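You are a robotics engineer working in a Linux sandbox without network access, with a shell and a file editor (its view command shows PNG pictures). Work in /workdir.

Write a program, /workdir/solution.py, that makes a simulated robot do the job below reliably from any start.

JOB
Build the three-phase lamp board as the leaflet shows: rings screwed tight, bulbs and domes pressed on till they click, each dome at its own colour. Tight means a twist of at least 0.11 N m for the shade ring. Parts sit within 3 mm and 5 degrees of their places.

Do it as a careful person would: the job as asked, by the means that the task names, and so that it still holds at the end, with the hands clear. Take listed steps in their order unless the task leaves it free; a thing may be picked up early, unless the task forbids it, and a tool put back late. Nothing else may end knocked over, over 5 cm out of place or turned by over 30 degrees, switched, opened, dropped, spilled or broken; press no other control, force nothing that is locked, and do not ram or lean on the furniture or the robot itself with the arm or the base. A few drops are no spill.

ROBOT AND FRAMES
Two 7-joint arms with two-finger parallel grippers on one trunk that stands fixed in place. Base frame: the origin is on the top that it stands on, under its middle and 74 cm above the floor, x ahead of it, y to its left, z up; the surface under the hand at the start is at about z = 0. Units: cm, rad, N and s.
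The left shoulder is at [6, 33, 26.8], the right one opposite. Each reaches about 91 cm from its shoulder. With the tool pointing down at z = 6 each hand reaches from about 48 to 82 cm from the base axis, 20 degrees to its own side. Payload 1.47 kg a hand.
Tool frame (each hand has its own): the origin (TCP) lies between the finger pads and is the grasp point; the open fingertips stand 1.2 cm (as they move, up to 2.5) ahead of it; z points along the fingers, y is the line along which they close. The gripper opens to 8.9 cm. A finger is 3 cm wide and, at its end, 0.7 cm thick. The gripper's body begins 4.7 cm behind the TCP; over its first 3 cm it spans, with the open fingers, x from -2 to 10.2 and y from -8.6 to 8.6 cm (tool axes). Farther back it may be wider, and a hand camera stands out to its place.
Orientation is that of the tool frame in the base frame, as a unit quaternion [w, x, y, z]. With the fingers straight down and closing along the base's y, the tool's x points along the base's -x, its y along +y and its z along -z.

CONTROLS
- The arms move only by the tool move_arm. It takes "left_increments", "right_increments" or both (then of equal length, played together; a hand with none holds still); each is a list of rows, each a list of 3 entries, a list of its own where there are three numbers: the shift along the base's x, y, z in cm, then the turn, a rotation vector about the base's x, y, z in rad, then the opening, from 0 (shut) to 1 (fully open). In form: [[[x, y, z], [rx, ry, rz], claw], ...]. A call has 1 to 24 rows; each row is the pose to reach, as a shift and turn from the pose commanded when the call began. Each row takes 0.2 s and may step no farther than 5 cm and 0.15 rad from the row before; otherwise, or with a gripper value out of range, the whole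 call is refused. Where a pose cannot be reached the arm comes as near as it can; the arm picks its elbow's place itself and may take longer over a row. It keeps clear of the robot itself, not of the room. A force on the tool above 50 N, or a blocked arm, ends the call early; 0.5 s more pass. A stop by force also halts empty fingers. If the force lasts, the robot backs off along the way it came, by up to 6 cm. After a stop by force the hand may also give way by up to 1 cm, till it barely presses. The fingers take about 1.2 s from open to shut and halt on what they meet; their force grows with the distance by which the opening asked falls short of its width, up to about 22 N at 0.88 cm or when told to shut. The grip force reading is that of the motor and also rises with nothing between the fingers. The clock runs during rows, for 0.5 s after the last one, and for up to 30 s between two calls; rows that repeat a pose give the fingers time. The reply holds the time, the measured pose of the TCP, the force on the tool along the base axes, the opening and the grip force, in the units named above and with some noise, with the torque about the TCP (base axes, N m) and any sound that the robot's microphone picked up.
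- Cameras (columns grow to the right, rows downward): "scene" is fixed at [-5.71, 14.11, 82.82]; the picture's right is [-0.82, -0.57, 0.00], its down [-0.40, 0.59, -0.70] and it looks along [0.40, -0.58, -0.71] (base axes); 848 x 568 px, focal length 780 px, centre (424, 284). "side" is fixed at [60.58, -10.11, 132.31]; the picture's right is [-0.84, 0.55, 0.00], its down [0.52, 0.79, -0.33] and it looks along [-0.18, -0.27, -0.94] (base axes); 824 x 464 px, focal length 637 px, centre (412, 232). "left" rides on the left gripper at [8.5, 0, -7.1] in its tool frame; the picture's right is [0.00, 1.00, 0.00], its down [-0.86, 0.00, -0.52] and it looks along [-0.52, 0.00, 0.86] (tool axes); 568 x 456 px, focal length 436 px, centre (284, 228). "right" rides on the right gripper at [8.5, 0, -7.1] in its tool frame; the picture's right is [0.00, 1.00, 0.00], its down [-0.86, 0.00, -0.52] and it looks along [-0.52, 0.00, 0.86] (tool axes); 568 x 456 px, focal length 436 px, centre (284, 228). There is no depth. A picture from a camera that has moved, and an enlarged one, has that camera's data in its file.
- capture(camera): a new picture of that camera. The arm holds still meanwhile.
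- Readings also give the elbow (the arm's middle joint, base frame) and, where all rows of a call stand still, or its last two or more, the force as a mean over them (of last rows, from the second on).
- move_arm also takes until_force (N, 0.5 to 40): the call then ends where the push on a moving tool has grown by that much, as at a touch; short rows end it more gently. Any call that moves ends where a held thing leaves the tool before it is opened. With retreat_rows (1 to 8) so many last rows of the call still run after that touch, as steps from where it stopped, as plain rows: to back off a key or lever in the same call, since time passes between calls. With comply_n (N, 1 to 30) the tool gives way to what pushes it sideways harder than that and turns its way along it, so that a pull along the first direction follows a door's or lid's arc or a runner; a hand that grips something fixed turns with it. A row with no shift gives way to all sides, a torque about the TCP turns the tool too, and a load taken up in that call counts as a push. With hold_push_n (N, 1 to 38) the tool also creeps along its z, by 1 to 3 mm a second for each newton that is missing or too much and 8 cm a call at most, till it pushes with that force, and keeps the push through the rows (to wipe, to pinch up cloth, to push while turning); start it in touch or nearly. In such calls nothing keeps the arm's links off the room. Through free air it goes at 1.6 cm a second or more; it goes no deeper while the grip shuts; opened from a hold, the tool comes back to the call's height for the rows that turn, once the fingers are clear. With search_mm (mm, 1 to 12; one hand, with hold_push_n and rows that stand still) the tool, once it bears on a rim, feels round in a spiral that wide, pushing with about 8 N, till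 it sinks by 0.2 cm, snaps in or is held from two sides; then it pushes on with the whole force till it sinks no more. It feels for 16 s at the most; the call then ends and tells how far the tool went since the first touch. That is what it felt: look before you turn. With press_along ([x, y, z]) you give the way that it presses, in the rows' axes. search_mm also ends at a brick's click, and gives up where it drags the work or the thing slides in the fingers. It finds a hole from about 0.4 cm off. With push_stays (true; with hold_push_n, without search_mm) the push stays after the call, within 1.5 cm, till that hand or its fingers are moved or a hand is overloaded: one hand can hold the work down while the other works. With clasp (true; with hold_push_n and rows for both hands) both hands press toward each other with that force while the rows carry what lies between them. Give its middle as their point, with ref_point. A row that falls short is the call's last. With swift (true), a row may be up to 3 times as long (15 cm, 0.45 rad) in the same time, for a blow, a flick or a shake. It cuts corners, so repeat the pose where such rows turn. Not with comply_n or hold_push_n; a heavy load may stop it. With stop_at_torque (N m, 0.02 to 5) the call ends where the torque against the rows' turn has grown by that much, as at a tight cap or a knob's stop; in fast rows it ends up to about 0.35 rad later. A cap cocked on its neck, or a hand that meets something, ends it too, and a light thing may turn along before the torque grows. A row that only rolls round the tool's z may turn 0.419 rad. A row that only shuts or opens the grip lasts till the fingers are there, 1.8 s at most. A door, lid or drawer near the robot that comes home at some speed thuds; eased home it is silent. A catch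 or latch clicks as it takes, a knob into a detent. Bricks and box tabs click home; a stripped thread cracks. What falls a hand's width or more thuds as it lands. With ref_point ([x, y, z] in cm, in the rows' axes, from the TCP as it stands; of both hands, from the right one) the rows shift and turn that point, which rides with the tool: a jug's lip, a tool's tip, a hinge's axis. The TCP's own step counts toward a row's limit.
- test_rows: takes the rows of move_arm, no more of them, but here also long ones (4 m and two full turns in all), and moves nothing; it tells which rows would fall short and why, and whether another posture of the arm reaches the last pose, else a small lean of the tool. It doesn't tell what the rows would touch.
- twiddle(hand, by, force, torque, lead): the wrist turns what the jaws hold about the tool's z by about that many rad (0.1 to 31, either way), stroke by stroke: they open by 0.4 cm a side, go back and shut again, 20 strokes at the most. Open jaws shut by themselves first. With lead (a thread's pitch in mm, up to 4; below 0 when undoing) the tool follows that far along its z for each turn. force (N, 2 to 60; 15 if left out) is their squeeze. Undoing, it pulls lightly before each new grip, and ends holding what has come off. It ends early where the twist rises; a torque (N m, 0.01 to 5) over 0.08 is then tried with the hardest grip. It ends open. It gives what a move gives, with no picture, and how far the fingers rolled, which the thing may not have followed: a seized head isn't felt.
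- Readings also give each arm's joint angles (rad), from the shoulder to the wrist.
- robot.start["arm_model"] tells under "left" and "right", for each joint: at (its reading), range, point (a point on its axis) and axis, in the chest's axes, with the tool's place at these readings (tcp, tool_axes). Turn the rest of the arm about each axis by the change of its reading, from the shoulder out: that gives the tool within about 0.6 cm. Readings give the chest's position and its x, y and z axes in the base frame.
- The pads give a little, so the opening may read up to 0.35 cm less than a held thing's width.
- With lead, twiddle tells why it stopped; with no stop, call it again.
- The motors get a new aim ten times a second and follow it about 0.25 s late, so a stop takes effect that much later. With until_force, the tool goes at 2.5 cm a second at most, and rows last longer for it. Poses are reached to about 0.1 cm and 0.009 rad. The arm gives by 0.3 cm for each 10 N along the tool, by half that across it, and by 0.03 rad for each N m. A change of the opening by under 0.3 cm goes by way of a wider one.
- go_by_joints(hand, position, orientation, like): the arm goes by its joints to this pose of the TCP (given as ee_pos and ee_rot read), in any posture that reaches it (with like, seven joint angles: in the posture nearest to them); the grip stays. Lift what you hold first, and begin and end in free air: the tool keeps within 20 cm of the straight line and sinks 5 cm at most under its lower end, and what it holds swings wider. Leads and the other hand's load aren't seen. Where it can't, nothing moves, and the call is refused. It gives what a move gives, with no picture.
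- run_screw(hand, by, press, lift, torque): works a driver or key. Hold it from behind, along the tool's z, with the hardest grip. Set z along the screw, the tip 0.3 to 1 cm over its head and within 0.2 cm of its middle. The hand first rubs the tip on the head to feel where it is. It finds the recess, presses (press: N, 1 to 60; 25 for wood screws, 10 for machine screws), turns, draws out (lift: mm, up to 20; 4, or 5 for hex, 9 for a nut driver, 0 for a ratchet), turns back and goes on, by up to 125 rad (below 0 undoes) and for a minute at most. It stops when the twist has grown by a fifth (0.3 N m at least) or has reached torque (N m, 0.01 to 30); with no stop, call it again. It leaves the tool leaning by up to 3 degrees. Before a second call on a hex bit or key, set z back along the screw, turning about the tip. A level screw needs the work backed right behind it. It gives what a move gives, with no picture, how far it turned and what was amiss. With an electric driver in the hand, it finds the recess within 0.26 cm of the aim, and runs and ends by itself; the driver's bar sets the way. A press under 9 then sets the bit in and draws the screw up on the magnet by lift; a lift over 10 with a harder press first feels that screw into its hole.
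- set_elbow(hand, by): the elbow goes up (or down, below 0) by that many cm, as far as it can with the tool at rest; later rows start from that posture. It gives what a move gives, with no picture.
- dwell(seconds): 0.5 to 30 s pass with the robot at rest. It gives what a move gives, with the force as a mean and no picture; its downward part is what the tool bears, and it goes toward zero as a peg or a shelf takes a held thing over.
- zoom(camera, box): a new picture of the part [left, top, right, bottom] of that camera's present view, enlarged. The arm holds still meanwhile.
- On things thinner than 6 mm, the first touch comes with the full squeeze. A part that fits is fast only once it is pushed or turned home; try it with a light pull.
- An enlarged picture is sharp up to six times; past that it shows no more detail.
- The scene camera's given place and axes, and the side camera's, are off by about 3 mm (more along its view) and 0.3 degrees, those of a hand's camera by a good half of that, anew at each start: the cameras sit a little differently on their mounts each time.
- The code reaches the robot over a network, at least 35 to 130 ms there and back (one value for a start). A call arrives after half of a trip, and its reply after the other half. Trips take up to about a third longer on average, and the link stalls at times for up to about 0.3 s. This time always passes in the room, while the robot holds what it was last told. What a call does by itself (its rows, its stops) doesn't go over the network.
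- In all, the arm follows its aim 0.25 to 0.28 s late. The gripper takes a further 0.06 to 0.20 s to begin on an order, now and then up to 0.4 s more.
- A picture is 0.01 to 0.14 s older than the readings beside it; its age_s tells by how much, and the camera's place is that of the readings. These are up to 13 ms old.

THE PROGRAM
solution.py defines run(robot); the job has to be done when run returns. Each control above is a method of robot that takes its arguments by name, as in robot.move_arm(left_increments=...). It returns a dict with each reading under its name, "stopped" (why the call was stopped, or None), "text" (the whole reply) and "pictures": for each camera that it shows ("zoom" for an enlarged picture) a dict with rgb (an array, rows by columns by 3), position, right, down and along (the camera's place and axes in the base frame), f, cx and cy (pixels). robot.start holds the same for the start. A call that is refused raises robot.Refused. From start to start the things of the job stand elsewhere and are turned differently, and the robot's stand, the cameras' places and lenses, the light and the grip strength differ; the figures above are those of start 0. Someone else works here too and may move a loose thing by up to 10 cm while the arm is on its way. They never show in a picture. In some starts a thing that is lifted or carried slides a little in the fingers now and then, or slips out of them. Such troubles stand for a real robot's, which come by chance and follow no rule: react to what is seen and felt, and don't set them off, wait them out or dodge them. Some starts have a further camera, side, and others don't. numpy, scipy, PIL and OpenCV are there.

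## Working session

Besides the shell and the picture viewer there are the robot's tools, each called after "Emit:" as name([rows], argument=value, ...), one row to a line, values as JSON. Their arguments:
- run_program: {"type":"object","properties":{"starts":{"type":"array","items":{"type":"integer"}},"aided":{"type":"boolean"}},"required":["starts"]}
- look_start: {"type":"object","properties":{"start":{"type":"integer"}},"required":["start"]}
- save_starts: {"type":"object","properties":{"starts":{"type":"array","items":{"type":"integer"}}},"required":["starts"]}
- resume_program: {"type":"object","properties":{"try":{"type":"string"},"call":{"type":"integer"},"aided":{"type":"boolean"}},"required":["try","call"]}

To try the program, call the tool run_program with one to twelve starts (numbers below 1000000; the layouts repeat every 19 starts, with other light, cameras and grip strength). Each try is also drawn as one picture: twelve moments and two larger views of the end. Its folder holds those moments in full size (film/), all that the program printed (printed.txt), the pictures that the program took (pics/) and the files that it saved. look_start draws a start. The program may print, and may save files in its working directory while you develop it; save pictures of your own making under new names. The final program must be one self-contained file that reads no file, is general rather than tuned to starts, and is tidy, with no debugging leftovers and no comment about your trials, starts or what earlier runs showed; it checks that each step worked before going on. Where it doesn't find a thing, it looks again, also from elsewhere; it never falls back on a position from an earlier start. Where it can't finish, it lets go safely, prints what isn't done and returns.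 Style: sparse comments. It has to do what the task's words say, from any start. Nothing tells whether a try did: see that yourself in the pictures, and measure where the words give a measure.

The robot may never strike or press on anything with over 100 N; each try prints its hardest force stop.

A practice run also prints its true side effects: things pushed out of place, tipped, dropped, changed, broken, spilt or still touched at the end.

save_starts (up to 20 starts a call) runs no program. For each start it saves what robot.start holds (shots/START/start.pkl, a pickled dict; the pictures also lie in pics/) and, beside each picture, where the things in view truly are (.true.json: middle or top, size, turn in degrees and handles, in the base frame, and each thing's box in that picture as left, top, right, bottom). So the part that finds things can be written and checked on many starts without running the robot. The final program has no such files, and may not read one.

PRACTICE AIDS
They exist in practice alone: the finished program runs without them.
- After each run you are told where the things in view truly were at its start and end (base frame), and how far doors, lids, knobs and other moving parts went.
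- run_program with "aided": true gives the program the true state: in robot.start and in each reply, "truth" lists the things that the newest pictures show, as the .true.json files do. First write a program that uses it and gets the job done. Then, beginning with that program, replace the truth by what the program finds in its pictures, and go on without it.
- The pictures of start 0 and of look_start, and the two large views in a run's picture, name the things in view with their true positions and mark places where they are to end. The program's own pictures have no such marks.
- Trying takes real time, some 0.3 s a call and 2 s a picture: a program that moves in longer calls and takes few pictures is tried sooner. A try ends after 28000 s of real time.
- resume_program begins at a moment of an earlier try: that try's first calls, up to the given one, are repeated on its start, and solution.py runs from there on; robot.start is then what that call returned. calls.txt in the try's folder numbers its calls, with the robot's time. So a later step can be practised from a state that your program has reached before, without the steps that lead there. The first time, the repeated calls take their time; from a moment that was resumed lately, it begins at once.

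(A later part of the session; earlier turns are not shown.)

```bash
cd /workdir && cat src/m5_job.py
```

```text
# ---------------------------------------------------------------- the job

# Width between the pads, opening to come down with, height of the fingertips on the part.
GRIP = {'plate': (5.6, 7.2, -0.45), 'ring': (3.95, 5.3, 0.25), 'bulb': (2.1, 3.5, 2.3),
        'dome': (3.35, 4.8, 2.0), 'bow': (1.4, 3.4, 10.6)}
# Height of a part's underside over its seat: clear of what it may first touch, and where the fit gets tight.
ENTRY = {'plate': 3.6, 'ring': 2.8, 'bulb': 2.8, 'dome': 5.2, 'bow': 4.2}
NARROW = {'plate': 1.7, 'ring': 0.9, 'bulb': 1.3, 'dome': 1.3, 'bow': 2.6}
CARRY = 13.2
RING_HOME, RING_GRIP, RING_OPENING = 4.4, 7.25, 5.0
TIGHT = 0.25
STILL = [0.0, 0.0, 0.0]
DOWN = [0.0, 0.0, -1.0]


def grasp(thing, pitch, offset):
    """The tool's pose in the frame of a part, set by the fingertips' corner that is nearest to its underside."""
    width, _, height = GRIP[thing.kind]
    if thing.kind in LONG:
        height = max(height - 0.5 * pitch, 0.1 - thing.pos[2])
    rot, side = facing(0, pitch), np.copysign(1, pitch)
    if thing.upright():
        corner = np.array([offset - side * min(1.5, 0.25 / np.tan(abs(pitch) + 1e-6)), 0, height])
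    else:
        corner = np.array([side * (width / 2 - 0.3 - 3 * np.cos(pitch)), 0, 1.5])
    return corner + 1.5 * side * rot[:, 0] - fingertip(width) * rot[:, 2], rot


def grasp_styles(thing):
    """Cost, lean, shift along the part and slant of the way up, the plainest first."""
    kind = thing.kind
    if not thing.upright():
        return [(0, -0.55, 0, 0.5), (0.1, 1.0, 0, 0), (0.2, 1.2, 0, 0), (0.4, -0.75, 0, 0.3), (0.6, 1.4, 0, 0)]
    offsets = (0, 6, -6) if kind == 'plate' else (0,)
    pitches = (0, 0.25) if kind == 'bow' else (0, 0.25, 0.5, 0.75)
    styles = [(2 * pitch + 0.1 * abs(offset) + 4 * slant, pitch, offset, slant)
              for pitch in pitches for offset in offsets for slant in ((0, 0.35) if pitch > 0.3 else (0,))]
    if kind not in LONG:
        styles += [(1.2, 0, 0.8, 0), (1.2, 0, -0.8, 0), (1.1, -0.2, 0, 0), (1.6, -0.2, 0.6, 0)]
    return sorted(styles)


def spun(place, hold):
    """The tool's poses for a part at `place` that is held as `hold`, over the part's symmetries."""
    spins = [rz(angle) for angle in headings(24 if place.upright() and place.kind not in LONG else 2)]
    return [(place.at(spin @ hold[0]), place.rot @ spin @ hold[1]) for spin in spins]


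def nearest(place, hold, rot):
    """Of those poses, the one that is turned least from `rot`."""
    if place.kind in LONG or not place.upright():
        return min(spun(place, hold), key=lambda pose: norm(rotvec(pose[1] @ rot.T)))
    between = place.rot.T @ rot @ hold[1].T
    spin = rz(np.arctan2(between[1, 0] - between[0, 1], between[0, 0] + between[1, 1]))
    return place.at(spin @ hold[0]), place.rot @ spin @ hold[1]


@dataclass(eq=False)
class Grasp:
    score: float
    plans: list
    poses: list
    ways: list
    hold: tuple
    opening: float
    style: tuple


class Job:
    def __init__(self, robot):
        self.room = Room()
        self.body = Body(robot, self.room)
        self.eyes = Eyes(self.body, self.room)
        self.fitted = {}
        self.turned = dict.fromkeys(HOLDERS, 0.0)
        self.hand = 'right'
        self.origin = None
        self.confirmed = False
        self.failures = 0
        self.barred = set()

    @property
    def board(self):
        return self.eyes.board

    def seat(self, kind, place):
        return Thing(kind, self.board.at([place, 0, SEAT[kind]]), self.board.rot)

    def holding(self, hand):
        part = self.body.part[hand]
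        return bool(part) and self.body.width(hand) > 0.5 * GRIP[part.kind][0]

    def watch_board(self, pictures):
        """Measure the board again; False if the hand had to go and look for it."""
        if self.eyes.measure_board(pictures) or self.confirmed:
            self.confirmed = False
            return True
        before = self.board.copy()
        self.eyes.seek_board()
        self.confirmed = norm(self.board.at([10, 0, 0]) - before.at([10, 0, 0])) < 0.4
        return False

    # -- picking up

    def seat_plans(self, hand, seat, hold, need=1.0):
        """Plans to stand over the seat with the part, and the tool's poses where it is let go."""
        poses = spun(seat, hold)
        pos, rot = poses[0]
        short = max(0.0, BOARD_TOP + 0.9 - pos[2] + fingertip(3) + 1.5 * abs(rot[2, 0])) * (seat.kind == 'plate')
        stops = [(pos + short * UP, rot) for pos, rot in poses]
        rise = (CARRY - seat.pos[2] - short) * UP
        load = load_balls(seat.kind, hold)
        swung = seat.kind in LONG and self.body.part[hand] is not None
        costs = [swung * norm(rotvec(rot @ self.body.rot(hand).T)) for _, rot in stops]
        return self.body.plans(hand, stops, GRIP[seat.kind][0] + 0.8, rise, load, costs=costs, need=need), stops

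    def choose_grasp(self, thing, seat):
        """The hand and grasp that suit both the part's place and its seat; with less room if need be."""
        width, opening, _ = GRIP[thing.kind]
        for opening, need in ((opening, 1.0), (width + 0.9, 0.9), (width + 0.7, 0.3)):
            best = None
            for cost, pitch, offset, slant in grasp_styles(thing):
                if best and best.score > 3.4 - cost:
                    break
                hold = grasp(thing, pitch, offset)
                poses = spun(thing, hold)
                ways = [UP - slant * unit(rot[:, 2] * [1, 1, 0]) for _, rot in poses]
                rises = (CARRY - thing.pos[2]) * np.array(ways)
                costs = [self.eyes.crowding(thing, pos, rot, opening) for pos, rot in poses]
                for hand in HANDS:
                    style = (hand, pitch, offset, slant, need)
                    if style in self.barred:
                        continue
                    picks = self.body.plans(hand, poses, opening, rises, skip=[thing], costs=costs, need=need)
                    puts = picks and self.seat_plans(hand, seat, hold, need)[0]
                    if puts:
                        score = min(picks[0].score, puts[0].score) - cost - 0.5 * (hand not in self.eyes.calibrated)
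                        if best is None or score > best.score:
                            best = Grasp(score, picks, poses, ways, hold, opening, style)
            if best:
                log('  grasp', thing.kind, thing.pos, best.plans[0].hand, round(best.score, 1), best.hold[0], opening, best.ways[0], np.round(best.plans[0].q, 2))  #D
                return best
        self.barred.clear()
        raise Lost(f'the {thing.kind} cannot be reached')

    def reach_for(self, thing, seat):
        """Come down to just over a part, following it if it is moved. Gives the grasping pose and the way up."""
        body, eyes = self.body, self.eyes
        above = HEIGHT[thing.kind] - GRIP[thing.kind][2] + 0.8
        unseen = 0
        for _ in range(8):
            chosen = self.choose_grasp(thing, seat)
            hand = self.hand = chosen.plans[0].hand
            eyes.calibrate(hand)
            body.set_width(hand, chosen.opening)
            try:
                choice = body.take(chosen.plans, chosen.poses).choice
            except NoWay:
                self.barred.add(chosen.style)
                log('  NoWay', chosen.style)  #D
                continue
            (pos, rot), way, hover = chosen.poses[choice], chosen.ways[choice], body.pos(hand)
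            pictures = [eyes.shoot(hand, 'hover_' + thing.kind)]
            if not eyes.refine(thing, pictures):
                raise Lost(f'the {thing.kind} is not where it was')
            goal = nearest(thing, chosen.hold, rot)
            if norm(goal[0] - pos) > 1.0 or norm(rotvec(goal[1] @ rot.T)) > 0.15:
                continue
            pos, rot = goal
            body.move(hand, pos + above * way, rot)
            body.settle(hand, pos + above * way, rot, 0.12)
            if eyes.confirm(thing, pictures + [eyes.shoot(hand, 'low_' + thing.kind)]) or unseen:
                pos, rot = nearest(thing, chosen.hold, rot)
                body.settle(hand, pos + above * way, rot, 0.12)
                return pos, rot, way
            unseen += 1
            body.move(hand, hover)
        raise Trouble(f'the hand does not get to the {thing.kind}')

    def pick(self, thing, seat):
        """Take a part up to carrying height."""
        body = self.body
        pos, rot, way = self.reach_for(thing, seat)
        hand = self.hand
        if body.move(hand, pos, rot, step=0.4, until_force=5) and body.pos(hand)[2] > pos[2] + 0.25:
            raise Lost(f'the fingers met something beside the {thing.kind}')
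        body.set_width(hand, 0)
        feel(body, hand, f'grip {body.pos(hand) - pos}')  #D
        if abs(body.width(hand) - GRIP[thing.kind][0]) > 0.3:
            raise Lost(f'the fingers did not close on the {thing.kind}')
        pos, rot = body.pos(hand), body.rot(hand)
        across = rot[:, 1]
        axis = unit(thing.rot[:, 2] - across * (across @ thing.rot[:, 2]))
        thing.pos = thing.pos + across * ((pos - thing.pos) @ across)
        thing.rot = np.column_stack([np.cross(axis, across), -across, axis])
        self.origin = thing.copy()
        self.room.things.remove(thing)
        body.attach(hand, thing)
        body.move(hand, pos + 1.5 * UP, rot, step=0.5)
        body.move(hand, pos + (CARRY - self.origin.pos[2]) * way, rot)

    # -- putting on

    def check_hold(self, hand, pictures, from_side=False):
        """Measure the part in the fingers, more thoroughly if it has slid there."""
        eyes, kind = self.eyes, self.body.part[hand].kind
        if not self.holding(hand):
            raise Lost(f'the {kind} has slipped out')
        before = self.body.part[hand]
        moved = None if from_side else eyes.measure_hold(hand, pictures)
        if moved is None or moved > 0.3:
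            self.body.attach(hand, before)
            if kind != 'ring':
                pictures = pictures + eyes.side_looks(hand)
            if eyes.measure_hold(hand, pictures, slid=True) is None:
                raise Trouble(f'the {kind} is not seen in the fingers')

    def bring(self, hand, place):
        """Carry the part to just over its seat; gives the tool's pose with the part on the seat."""
        body, eyes, kind = self.body, self.eyes, self.body.part[hand].kind

        def goal():
            return nearest(self.seat(kind, place), body.hold[hand], body.rot(hand))

        for attempt in range(5):
            for need in (1.0, 0.3):
                plans, stops = self.seat_plans(hand, self.seat(kind, place), body.hold[hand], need)
                if plans:
                    break
            body.take(plans, stops)
            hover, planned = body.pos(hand), goal()
            pictures = [eyes.shoot(hand, 'over_' + kind)]
            if not self.watch_board(pictures):
                continue
            self.check_hold(hand, pictures)
            pos, rot = goal()
            if norm(pos - planned[0]) > 1.5 or norm(rotvec(rot @ planned[1].T)) > 0.15:
                continue
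            entry = ENTRY[kind] * UP
            body.move(hand, pos + entry, rot, step=1.0)
            body.settle(hand, pos + entry, rot)
            pictures = [eyes.shoot(hand, 'entry_' + kind)]
            if eyes.measure_board(pictures, 0.5) or attempt:
                self.check_hold(hand, pictures, from_side=kind == 'bow')
                pos, rot = goal()
                body.settle(hand, pos + entry, rot)
                return pos, rot
            body.move(hand, hover)
        raise Trouble('the board keeps moving')

    def lower(self, hand, pos, rot, heights):
        """Go down in stages, so that the arm's drift is taken out on the way; True if something is touched."""
        for height in heights:
            touched = self.body.move(hand, pos + height * UP, rot, step=0.2, until_force=3)
            feel(self.body, hand, f'lower {self.body.pos(hand) - pos}')  #D
            if touched:
                return True
        return self.body.state[hand + '_wrist_force'][2] > 2

    def insert(self, hand, pos, rot):
        """Lower the part onto its seat, feeling for the way where it catches."""
        body, kind = self.body, self.body.part[hand].kind

        def height():
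            return body.pos(hand)[2] - pos[2]

        def press(force, rows, **options):
            body.play(hand, [[STILL, STILL, 0]] * rows, hold_push_n=force, press_along=DOWN, **options)
            feel(body, hand, f'insert {body.pos(hand) - pos}')  #D

        body.heard = ''
        if not self.lower(hand, pos, rot, [*(NARROW[kind] + np.array([1.2, 0.8, 0.45, 0.15])), -0.6]):
            raise Trouble(f'the {kind} met nothing at its seat')
        feel(body, hand, f'insert {body.pos(hand) - pos}')  #D
        if kind == 'bow' and height() > NARROW[kind] + 0.15 and self.failures < 2:
            raise Trouble('the legs of the bow miss their holes')
        slack = 1.1 if kind == 'plate' else 0.45
        caught = height() > slack
        for attempt in range(7):
            if height() < slack:
                break
            if attempt % 2:
                press(8, 2, search_mm=4)
            else:
                press(8, 6)
        else:
            raise Trouble(f'the {kind} does not go on')
        if kind == 'bow' and caught:
            self.check_hold(hand, [self.eyes.shoot(hand, 'seated_bow')], from_side=True)
            if norm(body.part[hand].pos - self.seat(kind, 0).pos) > 0.6:
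                raise Trouble('the legs of the bow are not in their holes')
        if kind in ('bulb', 'dome'):
            for force in (11, 16, 22):
                press(force, 5)
                if 'snap' in body.heard:
                    break
            else:
                raise Trouble(f'the {kind} does not click')
            body.move(hand, body.pos(hand) + 0.4 * UP)

    def let_go(self, hand, width, rise):
        body = self.body
        part = body.part[hand] and body.detach(hand)
        if part and part.kind == 'bow':
            # The bow has play in its holes: it comes to rest upright between barely opened fingers.
            body.set_width(hand, body.width(hand) + 0.36)
            body.call('dwell', seconds=1.5)
            feel(body, hand, 'eased')  #D
        body.set_width(hand, width + 1.0)
        body.move(hand, body.pos(hand) + 2 * UP, step=0.7)
        body.move(hand, body.pos(hand) + (rise - 2) * UP)
        return part

    def inspect(self, part, hand):
        """How far a part on the board stands above its seat, looking again from elsewhere if in doubt."""
        pictures = [self.eyes.shoot(hand, 'done_' + part.kind)]
        if self.watch_board(pictures):
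            height = self.eyes.height_over(part, pictures)
            if height is not None and height < 0.3:
                return height
        pictures = self.eyes.view(part.pos, 24, (-0.2, 0.0))
        self.watch_board(pictures)
        self.confirmed = False
        return self.eyes.height_over(part, pictures)

    def fit(self, kind, place):
        """Put a part on; a part that is in the hand already is used."""
        colour = self.eyes.labels[place] if kind == 'dome' else ''
        if not self.body.part[self.hand]:
            seat = self.seat(kind, place)
            things = [thing for thing in self.room.all(kind) if not thing.fitted and thing.colour == colour]
            if not things:
                raise Lost(f'the {colour or "next"} {kind} is not in sight')
            self.pick(min(things, key=lambda thing: norm(thing.pos - seat.pos)), seat)
        hand = self.hand
        self.insert(hand, *self.bring(hand, place))
        part, seat = self.let_go(hand, GRIP[kind][0], CARRY - SEAT[kind]), self.seat(kind, place)
        part.pos, part.rot, part.fitted = seat.pos, seat.rot, True
        self.room.things.append(part)
        if kind in ('bulb', 'dome'):
            self.eyes.measure_board([self.eyes.shoot(hand, 'done_' + kind)])
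        else:
            height = self.inspect(part, hand)
            if height is None:
                self.room.things.remove(part)
                raise Lost(f'the {kind} is not on its seat')
            if height > 0.4:
                part.pos, part.fitted = part.pos + height * UP, False
                raise Trouble(f'the {kind} stands too high')
        self.fitted[kind, place] = part

    # -- screwing

    def plan_strokes(self, ring):
        """Hand, posture over the ring and length of a clockwise stroke from there."""
        body, best = self.body, None
        poses = [(ring.pos * [1, 1, 0] + RING_GRIP * UP, facing(heading)) for heading in headings(8)]
        for hand in (self.hand, OTHER[self.hand]):
            arm, other = body.arms[hand], body.rest[OTHER[hand]]
            for plan in body.plans(hand, poses, RING_OPENING, 8 * UP, skip=[ring])[:8]:
                pos, rot = poses[plan.choice]
                low = np.repeat(arm.solve(pos[None], rot[None], plan.q[None])[0], 58, 0)
                low[:, 6] = arm.sign * np.linspace(-2.85, 2.85, 58)
                gap = body.clearance(hand, low, RING_OPENING, skip=[ring], other=other)
                high = np.c_[np.tile(plan.q[:6], (58, 1)), low[:, 6]]
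                gap = np.minimum(gap, body.clearance(hand, high, RING_OPENING, other=other))
                for steps in (19, 14, 9):
                    worst = np.lib.stride_tricks.sliding_window_view(np.minimum(gap, 2.0), steps + 2).min(1)
                    first = np.argmax(worst - 0.02 * np.abs(high[:len(worst), 6] - body.joints(hand)[6]))
                    score = worst[first] + 0.1 * steps + 0.5 * plan.score + 0.4 * (hand == self.hand)
                    if worst[first] > 1 and (best is None or score > best[0]):
                        best = score, hand, high[first], 0.1 * steps
        if best is None:
            raise Trouble('there is no room to turn the ring')
        return best[1:]

    def tighten(self, kind, place):
        body, eyes, ring = self.body, self.eyes, self.fitted[kind, place]
        for _ in range(4):
            hand, q, stroke = self.plan_strokes(ring)
            self.hand = hand
            eyes.calibrate(hand)
            body.set_width(hand, RING_OPENING)
            body.take([Plan(hand, 0, q, 0)])
            if self.watch_board([eyes.shoot(hand, 'tighten')]):
                break
        else:
            raise Trouble('the board keeps moving')
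        pos, rot = self.board.at([place, 0, RING_GRIP]), facing(heading_of(body.rot(hand)))
        body.move(hand, pos + 2.6 * UP, rot)
        body.settle(hand, pos + 2.6 * UP, rot, 0.1)
        if body.move(hand, pos, rot, step=0.4, until_force=4):
            raise Trouble('the fingers do not get down beside the ring')
        count = int(np.ceil(stroke / 0.08))
        rows = [[STILL, [0, 0, -stroke * k / count], 0] for k in range(1, count + 1)]
        seated = False
        for _ in range(int(20 / stroke) + 4):
            body.settle(hand, pos, rot, 0.1)
            body.set_width(hand, 0)
            if abs(body.width(hand) - GRIP[kind][0]) > 0.25:
                raise Trouble('the fingers did not close on the ring')
            if seated and self.snug(hand, stroke):
                break
            seated = not seated and body.play(hand, rows, hold_push_n=6, stop_at_torque=0.12)
            self.turned[place] += wrap(heading_of(rot) - heading_of(body.rot(hand)))
            feel(body, hand, f'stroke {self.turned[place]:.1f} {seated}')  #D
            body.set_width(hand, RING_OPENING)
            body.move(hand, pos, rot)
        else:
            raise Trouble('the ring does not get tight')
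        self.let_go(hand, GRIP[kind][0], CARRY - RING_HOME)
        ring.pos[2] = RING_HOME
        height = self.inspect(ring, hand)
        if self.turned[place] < 11 and (height is None or height > 0.2):
            raise Trouble('the ring is not screwed home')

    def snug(self, hand, stroke):
        """Turn on in small steps, pressing so that the board stays put; True once the twist is there."""
        body, twists = self.body, [0.0] * 4
        for _ in range(int(stroke / 0.05)):
            body.play(hand, [[STILL, [0, 0, -0.05], 0]] * 2, hold_push_n=9)
            twists.append(body.twist(hand))
            feel(body, hand, 'snug')  #D
            if body.pos(hand)[2] < RING_GRIP - 0.35:
                return False
            if (twists[-1] > TIGHT and twists[-2] > TIGHT - 0.06) or np.mean(twists[-4:]) > TIGHT - 0.07:
                return True
        return False

    # -- the whole

    def withdraw(self):
        """Bring the working hand up, with its part if it still has it."""
        body, hand = self.body, self.hand
        if body.part[hand] and not self.holding(hand):
            body.detach(hand)
        part = body.part[hand]
        rise = CARRY - part.pos[2] if part else 17 - body.pos(hand)[2]
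        if not part and body.claw[hand] == 0:
            body.set_width(hand, body.width(hand) + 1.2)
        if rise > 0.5:
            body.move(hand, body.pos(hand) + rise * UP, step=1.0)

    def put_back(self):
        """Set the held part down where it was taken from."""
        body, hand = self.body, self.hand
        part, place = body.part[hand], self.origin
        poses = spun(place, body.hold[hand])
        plans = body.plans(hand, poses, GRIP[part.kind][0] + 1, (CARRY - place.pos[2]) * UP, body.load[hand], need=0.3)
        pos, rot = poses[body.take(plans, poses).choice]
        body.move(hand, pos + 4.5 * UP, rot)
        body.settle(hand, pos + 4.5 * UP, rot)
        body.move(hand, pos - 0.5 * UP, rot, step=0.25, until_force=3)
        self.let_go(hand, GRIP[part.kind][0], CARRY)
        self.room.things.append(Thing(part.kind, place.pos, place.rot, part.colour))

    def attempt(self, step, *arguments):
        """Run a step, setting things right and trying again when it fails; True if it worked."""
        lost = False
        self.barred.clear()
        for self.failures in range(8):
            try:
                if self.failures:
                    held = self.body.part[self.hand]
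                    self.withdraw()
                    lost |= bool(held) and not self.body.part[self.hand]
                    if self.body.part[self.hand] and (lost or self.failures % 3 == 0):
                        self.put_back()
                    if lost:
                        self.eyes.survey()
                        lost = False
                log('STEP', step.__name__, arguments)  #D
                step(*arguments)
                return True
            except Exception as trouble:
                print('Trouble:', trouble)
                if not isinstance(trouble, Trouble): log('EXCEPTION', __import__('traceback').format_exc())  #D
                log('TROUBLE', trouble)  #D
                lost |= isinstance(trouble, Lost)
        return False

    def leave(self):
        self.withdraw()
        if self.body.part[self.hand]:
            self.put_back()
        for hand in HANDS:
            self.body.park(hand)

    def build(self):
        steps = [(self.fit, 'plate', 0.0)]
        for place in HOLDERS:
            steps += [(self.fit, 'ring', place), (self.tighten, 'ring', place)]
        steps += [(self.fit, kind, place) for kind in ('bulb', 'dome') for place in HOLDERS]
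        steps += [(self.fit, 'bow', 0.0)]
        if self.attempt(self.eyes.explore):
            while steps and self.attempt(*steps[0]):
                del steps[0]
        self.attempt(self.leave)
        for step, kind, place in steps:
            print(f'Not done: {step.__name__} the {kind} at {place:+.0f} cm along the board')
        if not steps:
            print('The lamp board is built.')


def run(robot):
    Job(robot).build()
```

```bash
cd /workdir && cat src/m4_eyes.py src/m4_find.py
```

```text
def view_poses(target, distance, pitches, count=12):
    """Tool poses from which the hand's camera looks at the target; at a pitch of 0.54 it looks straight down."""
    rots = [facing(heading, pitch) for pitch in pitches for heading in headings(count)]
    return [(target - rot @ (CAMERA_AT + distance * CAMERA_ALONG), rot) for rot in rots]


def freedoms_in(rot, shift, spin):
    """Freedoms along and about the axes of a frame."""
    freedoms = np.zeros((6, 6))
    freedoms[:3, :3], freedoms[3:, 3:] = (rot * shift).T, (rot * spin).T
    return freedoms


def apparent(thing, picture, others):
    """Where a picture with an inexact camera shows a thing; None if it does not."""
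    guide, freedoms = thing.copy(), np.diag([0.5, 0.5, 1.2, 0, 0, 0.05])[[0, 1, 2, 5]]
    search(guide, [picture], on_table(1.5, 0.05), others)
    search(guide, [picture], freedoms[:3], others)
    match = fit(guide, [picture], freedoms, others, reaches=(10, 8, 6, 4, 3, 2))
    DEV['match'] = np.array([match.share, match.visible])  #D
    return guide if match.share > 0.6 and match.visible > 0.1 else None


class Eyes:
    """Takes pictures and keeps the room's list of things true to them."""

    def __init__(self, body, room):
        self.body, self.room = body, room
        self.mounts, self.greys = {}, {}
        self.calibrated = set()
        self.labels = None
        self.bare = None
        first = {camera: self.develop(camera, data) for camera, data in body.robot.start['pictures'].items()}
        self.first_pictures = [picture for camera, picture in first.items() if len(self.greys[camera][0]) > 60]
        DEV['mounts'] = self.mounts  #D

    @property
    def board(self):
        return self.room.all('board')[0]

    def in_view(self):
        return self.room.things + [part for part in self.body.part.values() if part]

    def develop(self, camera, data):
        """A picture that knows where the robot hides the room, with colours relative to the table's."""
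        body = self.body
        picture = Picture(data, self.mounts.setdefault(camera, np.zeros(6)))
        balls = [MAST, beads((-7, 0, 6, 4), (4.5, 0, 6, 3), 4)]
        for hand in HANDS:
            width, tool = body.width(hand), Thing('tool', body.pos(hand), body.rot(hand))
            (centres,), radii, keep, link = body.arms[hand].balls(body.joints(hand)[None], width)
            shown = (link < 7) | ((keep > 0.45) & (hand != camera))
            balls.append(np.c_[centres, radii + 0.5][shown])
            picture.covers.append((tool, [faces(piece) for piece in finger_pieces(width)]))
        picture.blind_to(np.vstack(balls))
        greys = self.greys.setdefault(camera, [])
        if len(greys) < 10:
            greys.append(table_samples(picture, self.room))
        picture.hues -= commonest(np.vstack(greys)).astype(np.float32)
        table = np.abs(picture.hues[..., 1] - picture.hues[..., 2]) < 0.05
        if table.mean() > 0.1:
            picture.hues[..., 0] -= np.median(picture.hues[..., 0][table])
        return picture

    def shoot(self, camera, tag=''):
        self.body.call('dwell', seconds=0.5)
        data = self.body.call('capture', camera=camera)['pictures'][camera]
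        dump(self.body, data, camera, tag)  #D
        return self.develop(camera, data)

    def view(self, target, distance, pitches=(0.54, 0.3)):
        """A picture of the target from above, if a hand gets there. A hand that holds a part takes it itself."""
        body = self.body
        poses = view_poses(np.array(target, float), distance, pitches)
        costs = [0.5 * abs(rot[1, 0]) + 3 * (np.sin(pitches[0]) - rot[2, 0]) for _, rot in poses]
        for hand in [hand for hand in HANDS if body.part[hand]] or ('right', 'left'):
            plans = body.plans(hand, poses, FULL_WIDTH, load=body.load[hand], costs=costs)
            if plans:
                if not body.part[hand] and body.claw[hand] < 1:
                    body.set_width(hand, FULL_WIDTH)
                body.take(plans)
                return [self.shoot(hand, 'view')]
        return []

    def overview(self, shifted=False):
        spots = (((12, 35), (32, 33), (48, 35), (32, 10), (12, 12), (32, 62), (10, 60), (50, 60)) if shifted
                 else ((22, 20), (42, 18), (42, 48), (20, 50)))
        return [picture for x, y in spots for picture in self.view((x, self.room.right_edge + y, 0), 42)]

    # -- the first look

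    def explore(self):
        """Map the room, find the board and read its labels."""
        body, room = self.body, self.room
        pictures = self.first_pictures
        map_room(room, pictures)
        if not all(body.hop('right', q) for q in body.way_from_shelf()):
            raise NoWay('the right arm does not get away from the shelf')
        for attempt in range(3):
            log('  room', room.right_edge, room.far_wall, np.round(room.leaflets, 1).tolist())  #D
            body.choose_rest()
            edge, close = room.right_edge, self.overview(attempt == 1)
            pictures = pictures + close
            self.bare = map_room(room, pictures)
            boards = find('board', '', close, room, [])
            if boards and room.right_edge > edge - 8:
                break
        if not boards:
            raise Trouble('the board is not in sight')
        log('  room', room.right_edge, room.far_wall, np.round(room.leaflets, 1).tolist())  #D
        room.things[:] = boards[:1]
        self.labels = label_colours(self.board, self.calibrate('right') + close)
        if not self.labels:
            raise Trouble('the labels cannot be read')
        log('  labels', self.labels)  #D
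        self.survey(close)
        room.unknown = []
        body.choose_rest()

    def calibrate(self, hand):
        """Find how the hand's camera sits on its mount, from views of the board from opposite sides."""
        if hand in self.calibrated:
            return []
        body, board, mount = self.body, self.board, self.mounts[hand]
        body.set_width(hand, FULL_WIDTH)
        for _ in range(3):
            used, guides, others = [], {}, self.room.things[1:]
            for pitch, distance in ((0.0, 21), (0.45, 22), (0.0, 26), (0.2, 20)):
                poses = view_poses(board.at([0, 0, 6]), distance, [pitch])
                costs = [sum(1.5 * np.cos(heading_of(rot) - heading) for heading in used)
                         + abs(rot[:, 0] @ board.rot[:, 0]) for _, rot in poses]
                plans = body.plans(hand, poses, FULL_WIDTH, costs=costs)
                if plans:
                    used.append(heading_of(poses[body.take(plans).choice][1]))
                    picture = self.shoot(hand, 'calib')
                    if guide := apparent(board, picture, others):
                        guides[picture] = guide
            pictures, probe = list(guides), board.copy()
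            if len(pictures) == len(used):
                for reaches, guide in (((10,), guides), ((6, 4, 3, 2, 2), None)):
                    match = fit(probe, pictures, on_table(0.5, 0.05), others, None, mount, reaches, guide)
                log('  calibrated', hand, len(pictures), mount[:3], np.degrees(mount[3:]), round(match.share, 2), versus(probe))  #D
                if match.share > 0.8 or not pictures:
                    self.move_board(probe)
                    self.calibrated.add(hand)
                    return pictures
                mount[:] = 0
            self.seek_board()
        raise Trouble(f'the {hand} camera does not show the board as it should')

    # -- loose things

    def take_stock(self, pictures, fallen):
        """List the loose things anew; True if all that are still needed were found."""
        room = self.room
        fitted = [thing for thing in room.things if thing.fitted]
        known = [self.board] + fitted
        away = fitted + [part for part in self.body.part.values() if part]
        complete = True
        for kind, colour, count in [('plate', '', 1), ('stand', '', 1), *[('dome', name, 1) for name in COLOURS],
                                    ('bulb', '', 3), ('ring', '', 3), ('bow', '', 1)]:
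            count -= sum((thing.kind, thing.colour) == (kind, colour) for thing in away)
            if kind == 'bow':
                found = [Thing('bow', stand.pos + 0.45 * UP, stand.rot) for stand in known if stand.kind == 'stand']
                found = [bow for bow in found if count and (
                    locate(bow, pictures, known) or locate(bow, self.view(bow.at([0, 0, 8]), 34, (0.3, 0.0)), known))]
            else:
                found = find(kind, colour, pictures, room, known, fallen)[:count] if count else []
            complete &= len(found) == count
            known += found or [thing for thing in room.all(kind) if kind in ('stand', 'bow') and not thing.fitted]
            for thing in found: log('  stock', versus(thing))  #D
            if len(found) < count: log('  stock MISSING', colour, kind, count - len(found))  #D
        room.things[:] = known
        return complete

    def survey(self, pictures=None):
        """Take stock, from more places if something is missing."""
        again = not pictures
        if again:
            pictures = self.overview()
            self.refind_board(pictures)
        if not self.take_stock(pictures, fallen=again):
            self.take_stock(pictures + self.overview(shifted=True), fallen=True)

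    def refine(self, thing, pictures, reach=1.0):
        """Measure a loose thing again, or find it near by; True if it is seen."""
        if locate(thing, pictures, self.room.things, reach):
            log('  refine', DEV['match'], versus(thing))  #D
            return True
        log('  refine FAILED', DEV['match'], versus(thing))  #D
        known = [other for other in self.room.things if other is not thing]
        near = [] if thing.kind == 'bow' else find(thing.kind, thing.colour, pictures, self.room, known, not thing.upright())
        for other in near[:1]:
            thing.pos, thing.rot = other.pos, other.rot
            log('  found again', versus(thing))  #D
        return bool(near)

    def confirm(self, thing, pictures):
        """True if the last picture shows a loose thing where it is thought to be. All of them tell what it stands on."""
        probe, others = thing.copy(), [other for other in self.room.things if other is not thing]
        seen = locate(probe, pictures[-1:], others, 0.6, 0.8)
        log('  confirm', DEV['match'], probe.pos - thing.pos, versus(probe))  #D
        if not seen or norm(probe.pos - thing.pos) > 0.8:
            return False
        if len(FLOORS[thing.kind]) > 1 and thing.upright():
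            settled = on_its_floor(probe, pictures, others)
            if locate(settled, pictures[-1:], others, 0.4, 0.8):
                probe = settled
        thing.pos, thing.rot = probe.pos, probe.rot
        return True

    def crowding(self, thing, pos, rot, opening):
        """A cost for anything but bare table under the fingers."""
        if thing.kind != 'ring':
            return 0.0
        tips = block(np.linspace(-1.5, 1.5, 5), np.outer((1, -1), (0.3, 0.7, 1.1)).ravel(), [fingertip(opening)])
        x, y, _ = (pos + (tips + [0, opening / 2, 0] * np.sign(tips)) @ rot.T).T
        return 3 * np.mean(~self.bare[np.searchsorted(XS, x) - 1, np.searchsorted(YS, y) - 1])

    # -- the board

    def move_board(self, place):
        """Set the board's place, and with it that of the parts on it."""
        board = self.board
        for thing in self.room.things[:0:-1]:
            if thing.fitted:
                thing.pos, thing.rot = place.at(board.local(thing.pos)), place.rot @ board.rot.T @ thing.rot
        board.pos, board.rot = place.pos, place.rot

    def measure_board(self, pictures, reach=0.8):
        """True if the board is seen about where it is thought to be."""
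        probe, others = self.board.copy(), self.in_view()[1:]
        if not locate(probe, pictures, others, reach):
            log('  board FAILED', DEV['match'], versus(probe))  #D
            return False
        log('  board', DEV['match'], 'moved', probe.pos - self.board.pos, versus(probe))  #D
        self.move_board(probe)
        return True

    def refind_board(self, pictures):
        if self.measure_board(pictures):
            return True
        for guess in blobs('board', '', pictures):
            flip = np.pi if guess.rot[:, 0] @ self.board.rot[:, 0] < 0 else 0
            before = self.board.copy()
            self.move_board(Thing('board', guess.pos, guess.rot @ rz(flip)))
            if self.measure_board(pictures, 1.6):
                return True
            self.move_board(before)
        return False

    def seek_board(self):
        if any(self.body.part.values()):
            found = self.refind_board(self.view(self.board.pos, 34, (0.0, 0.3)))
        else:
            found = self.refind_board(self.view(self.board.pos, 42)) or self.refind_board(self.overview())
        if not found:
            raise Lost('the board is not in sight')

    def height_over(self, part, pictures):
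        """How far a part on the board is above where it is thought to be; None if it is not seen there."""
        probe = part.copy()
        others = [other for other in self.in_view() if other is not part]
        spin = {'plate': (0.03, 0.03, 0.003), 'bow': (0.04, 0.01, 0.003)}.get(part.kind, (1e-6,) * 3)
        freedoms = freedoms_in(part.rot, (0.06, 0.06, 0.5), spin)
        search(probe, pictures, 2 * freedoms[[2, 3]], others)
        match = fit(probe, pictures, freedoms, others)
        colour = colour_fits(probe, pictures, others)
        ends = block((-10, 10) if part.kind in LONG else [0], [0], [0])
        log('  check', round(match.share, 2), round(match.visible, 2), round(colour, 2), match.doubt[2].round(2), (probe.at(ends) - part.at(ends))[:, 2], versus(probe))  #D
        if match.share < 0.55 or colour < 0.5:
            return None
        return (probe.at(ends) - part.at(ends))[:, 2].max()

    # -- a part in the hand

    def measure_hold(self, hand, pictures, slid=False):
        """Measure how the part sits in the fingers. Gives how far it has moved there, or None if it is not seen."""
        body, part, others = self.body, self.body.part[hand], self.room.things
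        tool = body.rot(hand)
        pads = body.pos(hand) + (fingertip(body.width(hand)) - 0.9) * tool[:, 2]
        slide, roll = [0, 2, 4], [3]
        if slid:
            freedoms = freedoms_in(tool, (0.5, 0.15, 0.5), (0.1 if part.kind in LONG else 0.02, 0.08, 0.015))
            orders = [[], [slide, roll, slide]] + [[roll, slide, roll]] * (part.kind in LONG)
        else:
            freedoms, orders = freedoms_in(tool, (0.04, 0.1, 0.15), (0.006, 0.004, 0.01)), [[]]
        tries = []
        for order in orders:
            probe = part.copy()
            for chosen in order:
                search(probe, pictures, 2.2 * freedoms[chosen], others, pads)
            match = fit(probe, pictures, freedoms, others, pads, reaches=(6, 4, 3, 2))
            tries.append((match.share - 0.06 * bool(order), match, probe))
        _, match, probe = max(tries, key=lambda entry: entry[0])
        moved = norm(probe.pos - part.pos) + 3 * norm(rotvec(probe.rot @ part.rot.T))
        log('  hold', slid, round(match.share, 2), round(match.visible, 2), (probe.pos - part.pos) @ tool, np.degrees(rotvec(probe.rot @ part.rot.T) @ tool), versus(probe))  #D
        if match.share < 0.62:
            return None
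        body.attach(hand, probe)
        return moved

    def side_looks(self, hand):
        """Two slanting pictures of the held part by the other hand, each set right on the board in it."""
        body, part, helper = self.body, self.body.part[hand], OTHER[hand]
        target = part.at([0, 0, 3.0 if part.kind == 'bow' else 0.0])
        poses = view_poses(target, 32 if part.kind in LONG else 25, (-0.2, -0.45, 1.25, 1.5), 18)
        slants = np.array([rot @ CAMERA_ALONG @ body.rot(hand)[:, 0] for _, rot in poses])
        pictures = []
        for slant in (0.55, -0.55):
            plans = body.plans(helper, poses, body.width(helper), costs=6 * np.abs(slants - slant), other=body.joints(hand))
            if any(body.travel(helper, plan.q) for plan in plans[:12:3]):
                pictures.append(self.shoot(helper, 'side'))
                self.set_right(pictures[-1])
                log('  side look', DEV['match'], pictures[-1].mount - self.mounts[helper], pictures[-1].pose()[1][:, 2])  #D
        body.park(helper)
        return pictures

    def set_right(self, picture):
        """Correct a picture's camera pose so that the board appears where it is known to be."""
        picture.mount = picture.mount.copy()
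        others = self.in_view()[1:]
        if guide := apparent(self.board, picture, others):
            for reaches, guides in (((10,), {picture: guide}), ((3, 2), None)):
                fit(self.board.copy(), [picture], on_table(0.001), others, None, picture.mount, reaches, guides)
# ---------------------------------------------------------------- finding things

CELL = 0.25
XS, YS = np.arange(-12, 80, CELL), np.arange(-100, 70, CELL)
COLOURS = ('red', 'yellow', 'blue')
# What each kind looks like from above, and the height at which its outline is widest.
LOOKS = {'board': ('vivid', 4.0), 'plate': ('pale', 1.5), 'stand': ('wood', 3.6), 'bulb': ('pale', 4.0),
         'dome': (None, 4.3)}
LONG = ('board', 'plate', 'stand', 'bow')


def level(z):
    return np.stack(np.broadcast_arrays(XS[:, None], YS, float(z)), -1)


def cells(length):
    return int(round(length / CELL))


def table_samples(picture, room):
    """The nearly grey colours that a picture shows where the table is sure to be."""
    points = level(0)[cells(22):cells(56):4, (YS > room.right_edge) & (YS < 30)][:, ::4].reshape(-1, 3)
    hues = picture.sample(picture.hues, picture.project(points)[None])[0][picture.sees(points)]
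    return hues[(np.abs(hues[:, 1:]) < 0.2).all(1) & (hues[:, 1] - hues[:, 2] < 0.14)]


def commonest(hues):
    if not len(hues):
        return np.array([4.6, -0.05, 0.02])
    crowd = norm(hues[:, None, 1:] - hues[::len(hues) // 100 + 1, 1:]) < 0.04
    return np.median(hues[crowd[:, crowd.sum(0).argmax()]], 0)


def looks(name, hues):
    """Which of these colours, taken relative to the table's, are of the named sort."""
    light, red, blue = np.moveaxis(hues, -1, 0)
    warm = red - blue
    return {'table': (np.abs(warm) < 0.065) & (light < 0.55),
            'vivid': np.abs(warm) > 0.36,
            'paper': (warm > 0.08) & (warm < 0.38),
            'cream': (warm < 0.38) & ((warm > 0.08) | ((warm > -0.1) & (light > 0.5))),
            'pale': (np.abs(warm - 0.17) < 0.22) & (light + 2 * warm > 0.4),
            'wood': (warm > 0.36) & (red < 0.9) & (blue > -1.0),
            'black': (np.abs(warm - 0.1) < 0.22) & (light < 0.2),
            'red': red > 0.8,
            'yellow': (blue < -0.85) & (red < 0.6),
            'blue': warm < -0.45}[name]


def top_views(pictures, z, layer):
    """For each picture: a layer of it laid onto the level z, and where that is seen."""
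    points = level(z)
    return [(picture.sample(layer(picture).astype(np.float32), picture.project(points)), picture.sees(points))
            for picture in pictures]


def evidence(pictures, name, z):
    """From above: 1 where the named colour is seen, -1 where another one is, 0 where nothing is."""
    views = top_views(pictures, z, lambda picture: looks(name, picture.hues))
    return sum((2 * view - 1) * seen for view, seen in views) / np.maximum(1, sum(seen for _, seen in views))


def correlate(layer, template):
    return cv2.filter2D(layer.astype(np.float32), -1, template.astype(np.float32), borderType=cv2.BORDER_CONSTANT)


def peaks(score, least, apart):
    found = np.argwhere((score == ndimage.maximum_filter(score, cells(apart))) & (score > least))
    return sorted(map(tuple, found), key=lambda cell: -score[cell])


def blobs(kind, colour, pictures, fallen=False):
    """Likely places of a thing: where its colour fills its shape and ends round it."""
    name, z = LOOKS[kind]
    _, length, width, rounding, _ = SOLIDS[kind][0]
    layer = evidence(pictures, name or colour, rounding if fallen else z)
    span = cells(length + rounding + 2)
    dx, dy = np.mgrid[-span:span + 1, -span:span + 1] * CELL
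    yaws = np.arange(0, np.pi, 0.07) if kind in LONG else [0.0]
    best, turned = np.full(layer.shape, -1.0), np.zeros(layer.shape)
    for yaw in yaws:
        along, across = dx * np.cos(yaw) + dy * np.sin(yaw), dy * np.cos(yaw) - dx * np.sin(yaw)
        distance = outside(np.abs(along) - length, np.abs(across) - width) - rounding
        inner, outer = (distance < -0.1) & (distance > -1.5), (distance > 0.2) & (distance < 1.0)
        score = correlate(layer, inner / inner.sum() - outer / outer.sum()) / 2
        turned[score > best], best = yaw, np.maximum(best, score)
    return [Thing(kind, np.array([XS[i], YS[j], 0.0]), rz(turned[i, j]), colour) for i, j in peaks(best, 0.3, 3)[:12]]


def annuli(pictures):
    """Likely places of rings, whose colour says little: where edges run round both rims."""
    dx, dy = np.mgrid[-10:11, -10:11] * CELL
    rims = sum(np.exp(-0.5 * ((np.hypot(dx, dy) - radius) / 0.12) ** 2) for radius in (1.47, 1.97))
    template = rims * np.exp(-2j * np.arctan2(dy, dx)) / rims.sum()
    best = np.zeros((len(XS), len(YS)))
    for view, seen in top_views(pictures, HEIGHT['ring'], lambda picture: picture.hues):
        slopes = np.gradient(view, axis=0) + 1j * np.gradient(view, axis=1)
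        field = (slopes ** 2 * [1, 4, 4]).sum(-1)
        field *= seen / (np.abs(field) + 0.03 ** 2)
        best = np.maximum(best, correlate(field.real, template.real) - correlate(field.imag, template.imag))
    return [Thing('ring', np.array([XS[i], YS[j], 0.0])) for i, j in peaks(best, 0.3, 2)[:30]]


SKIN = {'board': ('vivid', block((-10, -8.5, -3, 3, 8.5, 10), (-3.8, 3.8), [BOARD_TOP])),
        'plate': ('cream', block((-10, -8, -3, 3, 8, 10), (-2, 2), [0.4])),
        'stand': ('wood', block((-8, -4, 0, 4, 8), (-1.8, 1.8), [3.6])),
        'bow': ('black', block(np.linspace(-4, 4, 12), [0], [BOW_BAR])),
        'ring': ('black', disc(1.72, 1.2)),
        'bulb': ('pale', disc(0.5, 3.9)),
        'dome': (None, disc(1.0, 4.0))}


def share_of(name, points, pictures, things):
    """The share of these points, where no thing hides them, that is of the named colour."""
    votes = [looks(name, picture.sample(picture.hues, picture.project(seen)[None])[0])
             for picture in pictures if len(seen := points[picture.sees(points, things)])]
    return np.mean(np.concatenate(votes)) if votes else 1.0


def colour_fits(thing, pictures, others):
    name, skin = SKIN[thing.kind]
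    return share_of(name or thing.colour, thing.at(skin), pictures, others)


# Heights at which a loose thing's underside may be, and how much of its outline must be on edges.
FLOORS = {'board': (0,), 'stand': (0,), 'plate': (1.2, 0), 'ring': (0,), 'bulb': (0, 0.4), 'dome': (0,), 'bow': (0.45,)}
SURE = {'board': 0.66, 'stand': 0.63, 'plate': 0.72, 'ring': 0.72, 'bulb': 0.6, 'dome': 0.7, 'bow': 0.66}


def locate(thing, pictures, others=(), reach=1.0, strict=1.0):
    """Put a thing that stands about where it is thought to onto its pictures. Gives its merit, 0 if it is not there."""
    spin = 0.05 if thing.kind in LONG else 0.0 if thing.upright() else 0.3
    probe = thing.copy()
    others = [other for other in others if other is not thing]
    search(probe, pictures, on_table(reach, spin), others)
    match = fit(probe, pictures, on_table(0.5, spin), others)
    colour = colour_fits(probe, pictures, others)
    DEV['match'] = np.array([match.share, match.visible, colour, match.doubt.max()])  #D
    least_colour = 0.3 if thing.kind in ('board', 'plate') else 0.7 if strict == 1 else 0.0
    if match.share < strict * SURE[thing.kind] or match.doubt.max() > 0.3 or colour < least_colour:
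        return 0.0
    if match.visible < 0.45 and thing.kind not in LONG:
        return 0.0
    thing.pos, thing.rot = probe.pos, probe.rot
    return match.share + 0.3 * colour


def on_its_floor(thing, pictures, others):
    """A bulb with wood all round it is in its block; the plate's height comes from the pictures together."""
    probe = thing.copy()
    if thing.kind == 'bulb':
        collar = probe.pos * [1, 1, 0] + disc(1.45, 1.4)
        wood = share_of('wood', collar, pictures, others + [thing])
        log('  wood', round(wood, 2))  #D
        probe.pos[2] = FLOORS['bulb'][int(wood > 0.65)]
    else:
        freedoms = np.vstack([on_table(0.5, 0.02), [0, 0, 0.6, 0, 0, 0]])
        search(probe, pictures, freedoms[[0, 1, 3]], others)
        fit(probe, pictures, freedoms, others)
        log('  height', versus(probe))  #D
        probe.pos[2] = min(FLOORS[thing.kind], key=lambda z: abs(z - probe.pos[2]))
    return probe


def standing(guess):
    """The ways in which a thing that is seen at a place may stand there."""
    spins = (0, np.pi) if guess.kind == 'board' else (0,)
    return [Thing(guess.kind, guess.pos + z * UP, guess.rot @ rz(spin), guess.colour)
            for z in FLOORS[guess.kind] for spin in spins]


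def lying(guess):
    """The ways in which a bulb or dome may lie there, with its x upwards."""
    rots = [rz(heading) @ turn([0, -np.pi / 2, 0]) for heading in headings(12)]
    return [Thing(guess.kind, guess.pos + rot @ [RADIUS[guess.kind], 0, -3.0], rot, guess.colour) for rot in rots]


def find(kind, colour, pictures, room, known, fallen=False):
    """Things of a kind that the pictures show apart from the known ones, the surest first."""
    def free(thing, others):
        middle = thing.middle()[None] * [1, 1, 0] + 0.5 * UP
        taken = [solid for other in others if other.kind != 'bow' for solid in other.solids()]
        return (room.wall_gap(middle)[0] > 0.3 and middle[0, 1] > room.right_edge
                and solid_gap(middle, room.MAST_FOOT[:1] + taken)[0] > SOLIDS[kind][0][3] / 2)

    def gather(guesses, versions):
        for guess in guesses:
            if free(guess, known + [thing for merit, thing in rated if merit > 1.15]):
                rated.extend((locate(thing, pictures, known, reach, strict), thing) for thing in versions(guess))

    reach, strict = (1.6, 0.7) if kind == 'board' else (1.0, 1.0)
    rated, found = [], []
    gather(annuli(pictures) if kind == 'ring' else blobs(kind, colour, pictures), standing)
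    if fallen and kind in RADIUS:
        gather(blobs(kind, colour, pictures, fallen), lying)
    for merit, thing in sorted(rated, key=lambda pair: -pair[0]):
        if merit and free(thing, known + found):
            found.append(thing)
            if fallen and kind in RADIUS: log('   rated', round(merit, 2), versus(thing))  #D
    return found


def label_colours(board, pictures):
    """The colour that is named at each holder, or None if the three are not seen."""
    labels = {}
    for x in HOLDERS:
        points = board.at(block(x + np.linspace(-1.2, 1.2, 5), [LABEL_Y], [BOARD_TOP]))
        hues = np.vstack([picture.sample(picture.hues, picture.project(points)[None])[0][picture.sees(points, [board])]
                          for picture in pictures])
        if not len(hues):
            return None
        _, red, blue = np.median(hues, 0)
        labels[x] = 'blue' if blue > red else 'yellow' if -blue > 1.5 * red else 'red'
    return labels if len(set(labels.values())) == 3 else None


def map_room(room, pictures):
    """Set the table's right edge and the leaflets' feet. Gives where bare table is seen."""
    def opened(mask, x, y):
        return cv2.morphologyEx(mask.astype(np.uint8), cv2.MORPH_OPEN, np.ones((cells(x) | 1, cells(y) | 1))) > 0

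    views = top_views(pictures, 0, lambda picture: looks('table', picture.hues))
    table = opened(sum((view > 0.5) & seen for view, seen in views) > 0, 0.75, 0.75)
    rows = np.r_[-200, YS[opened(table, 4, 1).any(0) & (YS < -30)], -30]
    room.right_edge = min(room.right_edge, rows[1:][np.diff(rows) > 3].max())
    sheet = opened(~table & (YS > room.right_edge), 8, 8) & opened(evidence(pictures, 'paper', 0) >= 0, 0.75, 6) & (XS > 44)[:, None]
    foot = np.where(sheet.any(0), XS[sheet.argmax(0)], 80)
    runs, first = [], 0
    for k in range(1, len(YS) + 1):
        if k == len(YS) or np.ptp(foot[first:k + 1]) > 2:
            runs.append((YS[first] - 0.5, YS[k - 1] + 0.5, foot[first:k].min() - 0.2))
            first = k
    low, high, main = max((run for run in runs if -2 < run[0] - room.right_edge < 30),
                          key=lambda run: (run[2] < 64) * (run[1] - run[0]), default=(-200, 200, 45))
    room.far_wall = min(main, 55) + 19
    room.leaflets = [(low - 4, high + 1.5, main)] + [(left, right, max(x, main) if left < low else x)
                                           for left, right, x in runs if x < 64 and left != low]
    return table
```

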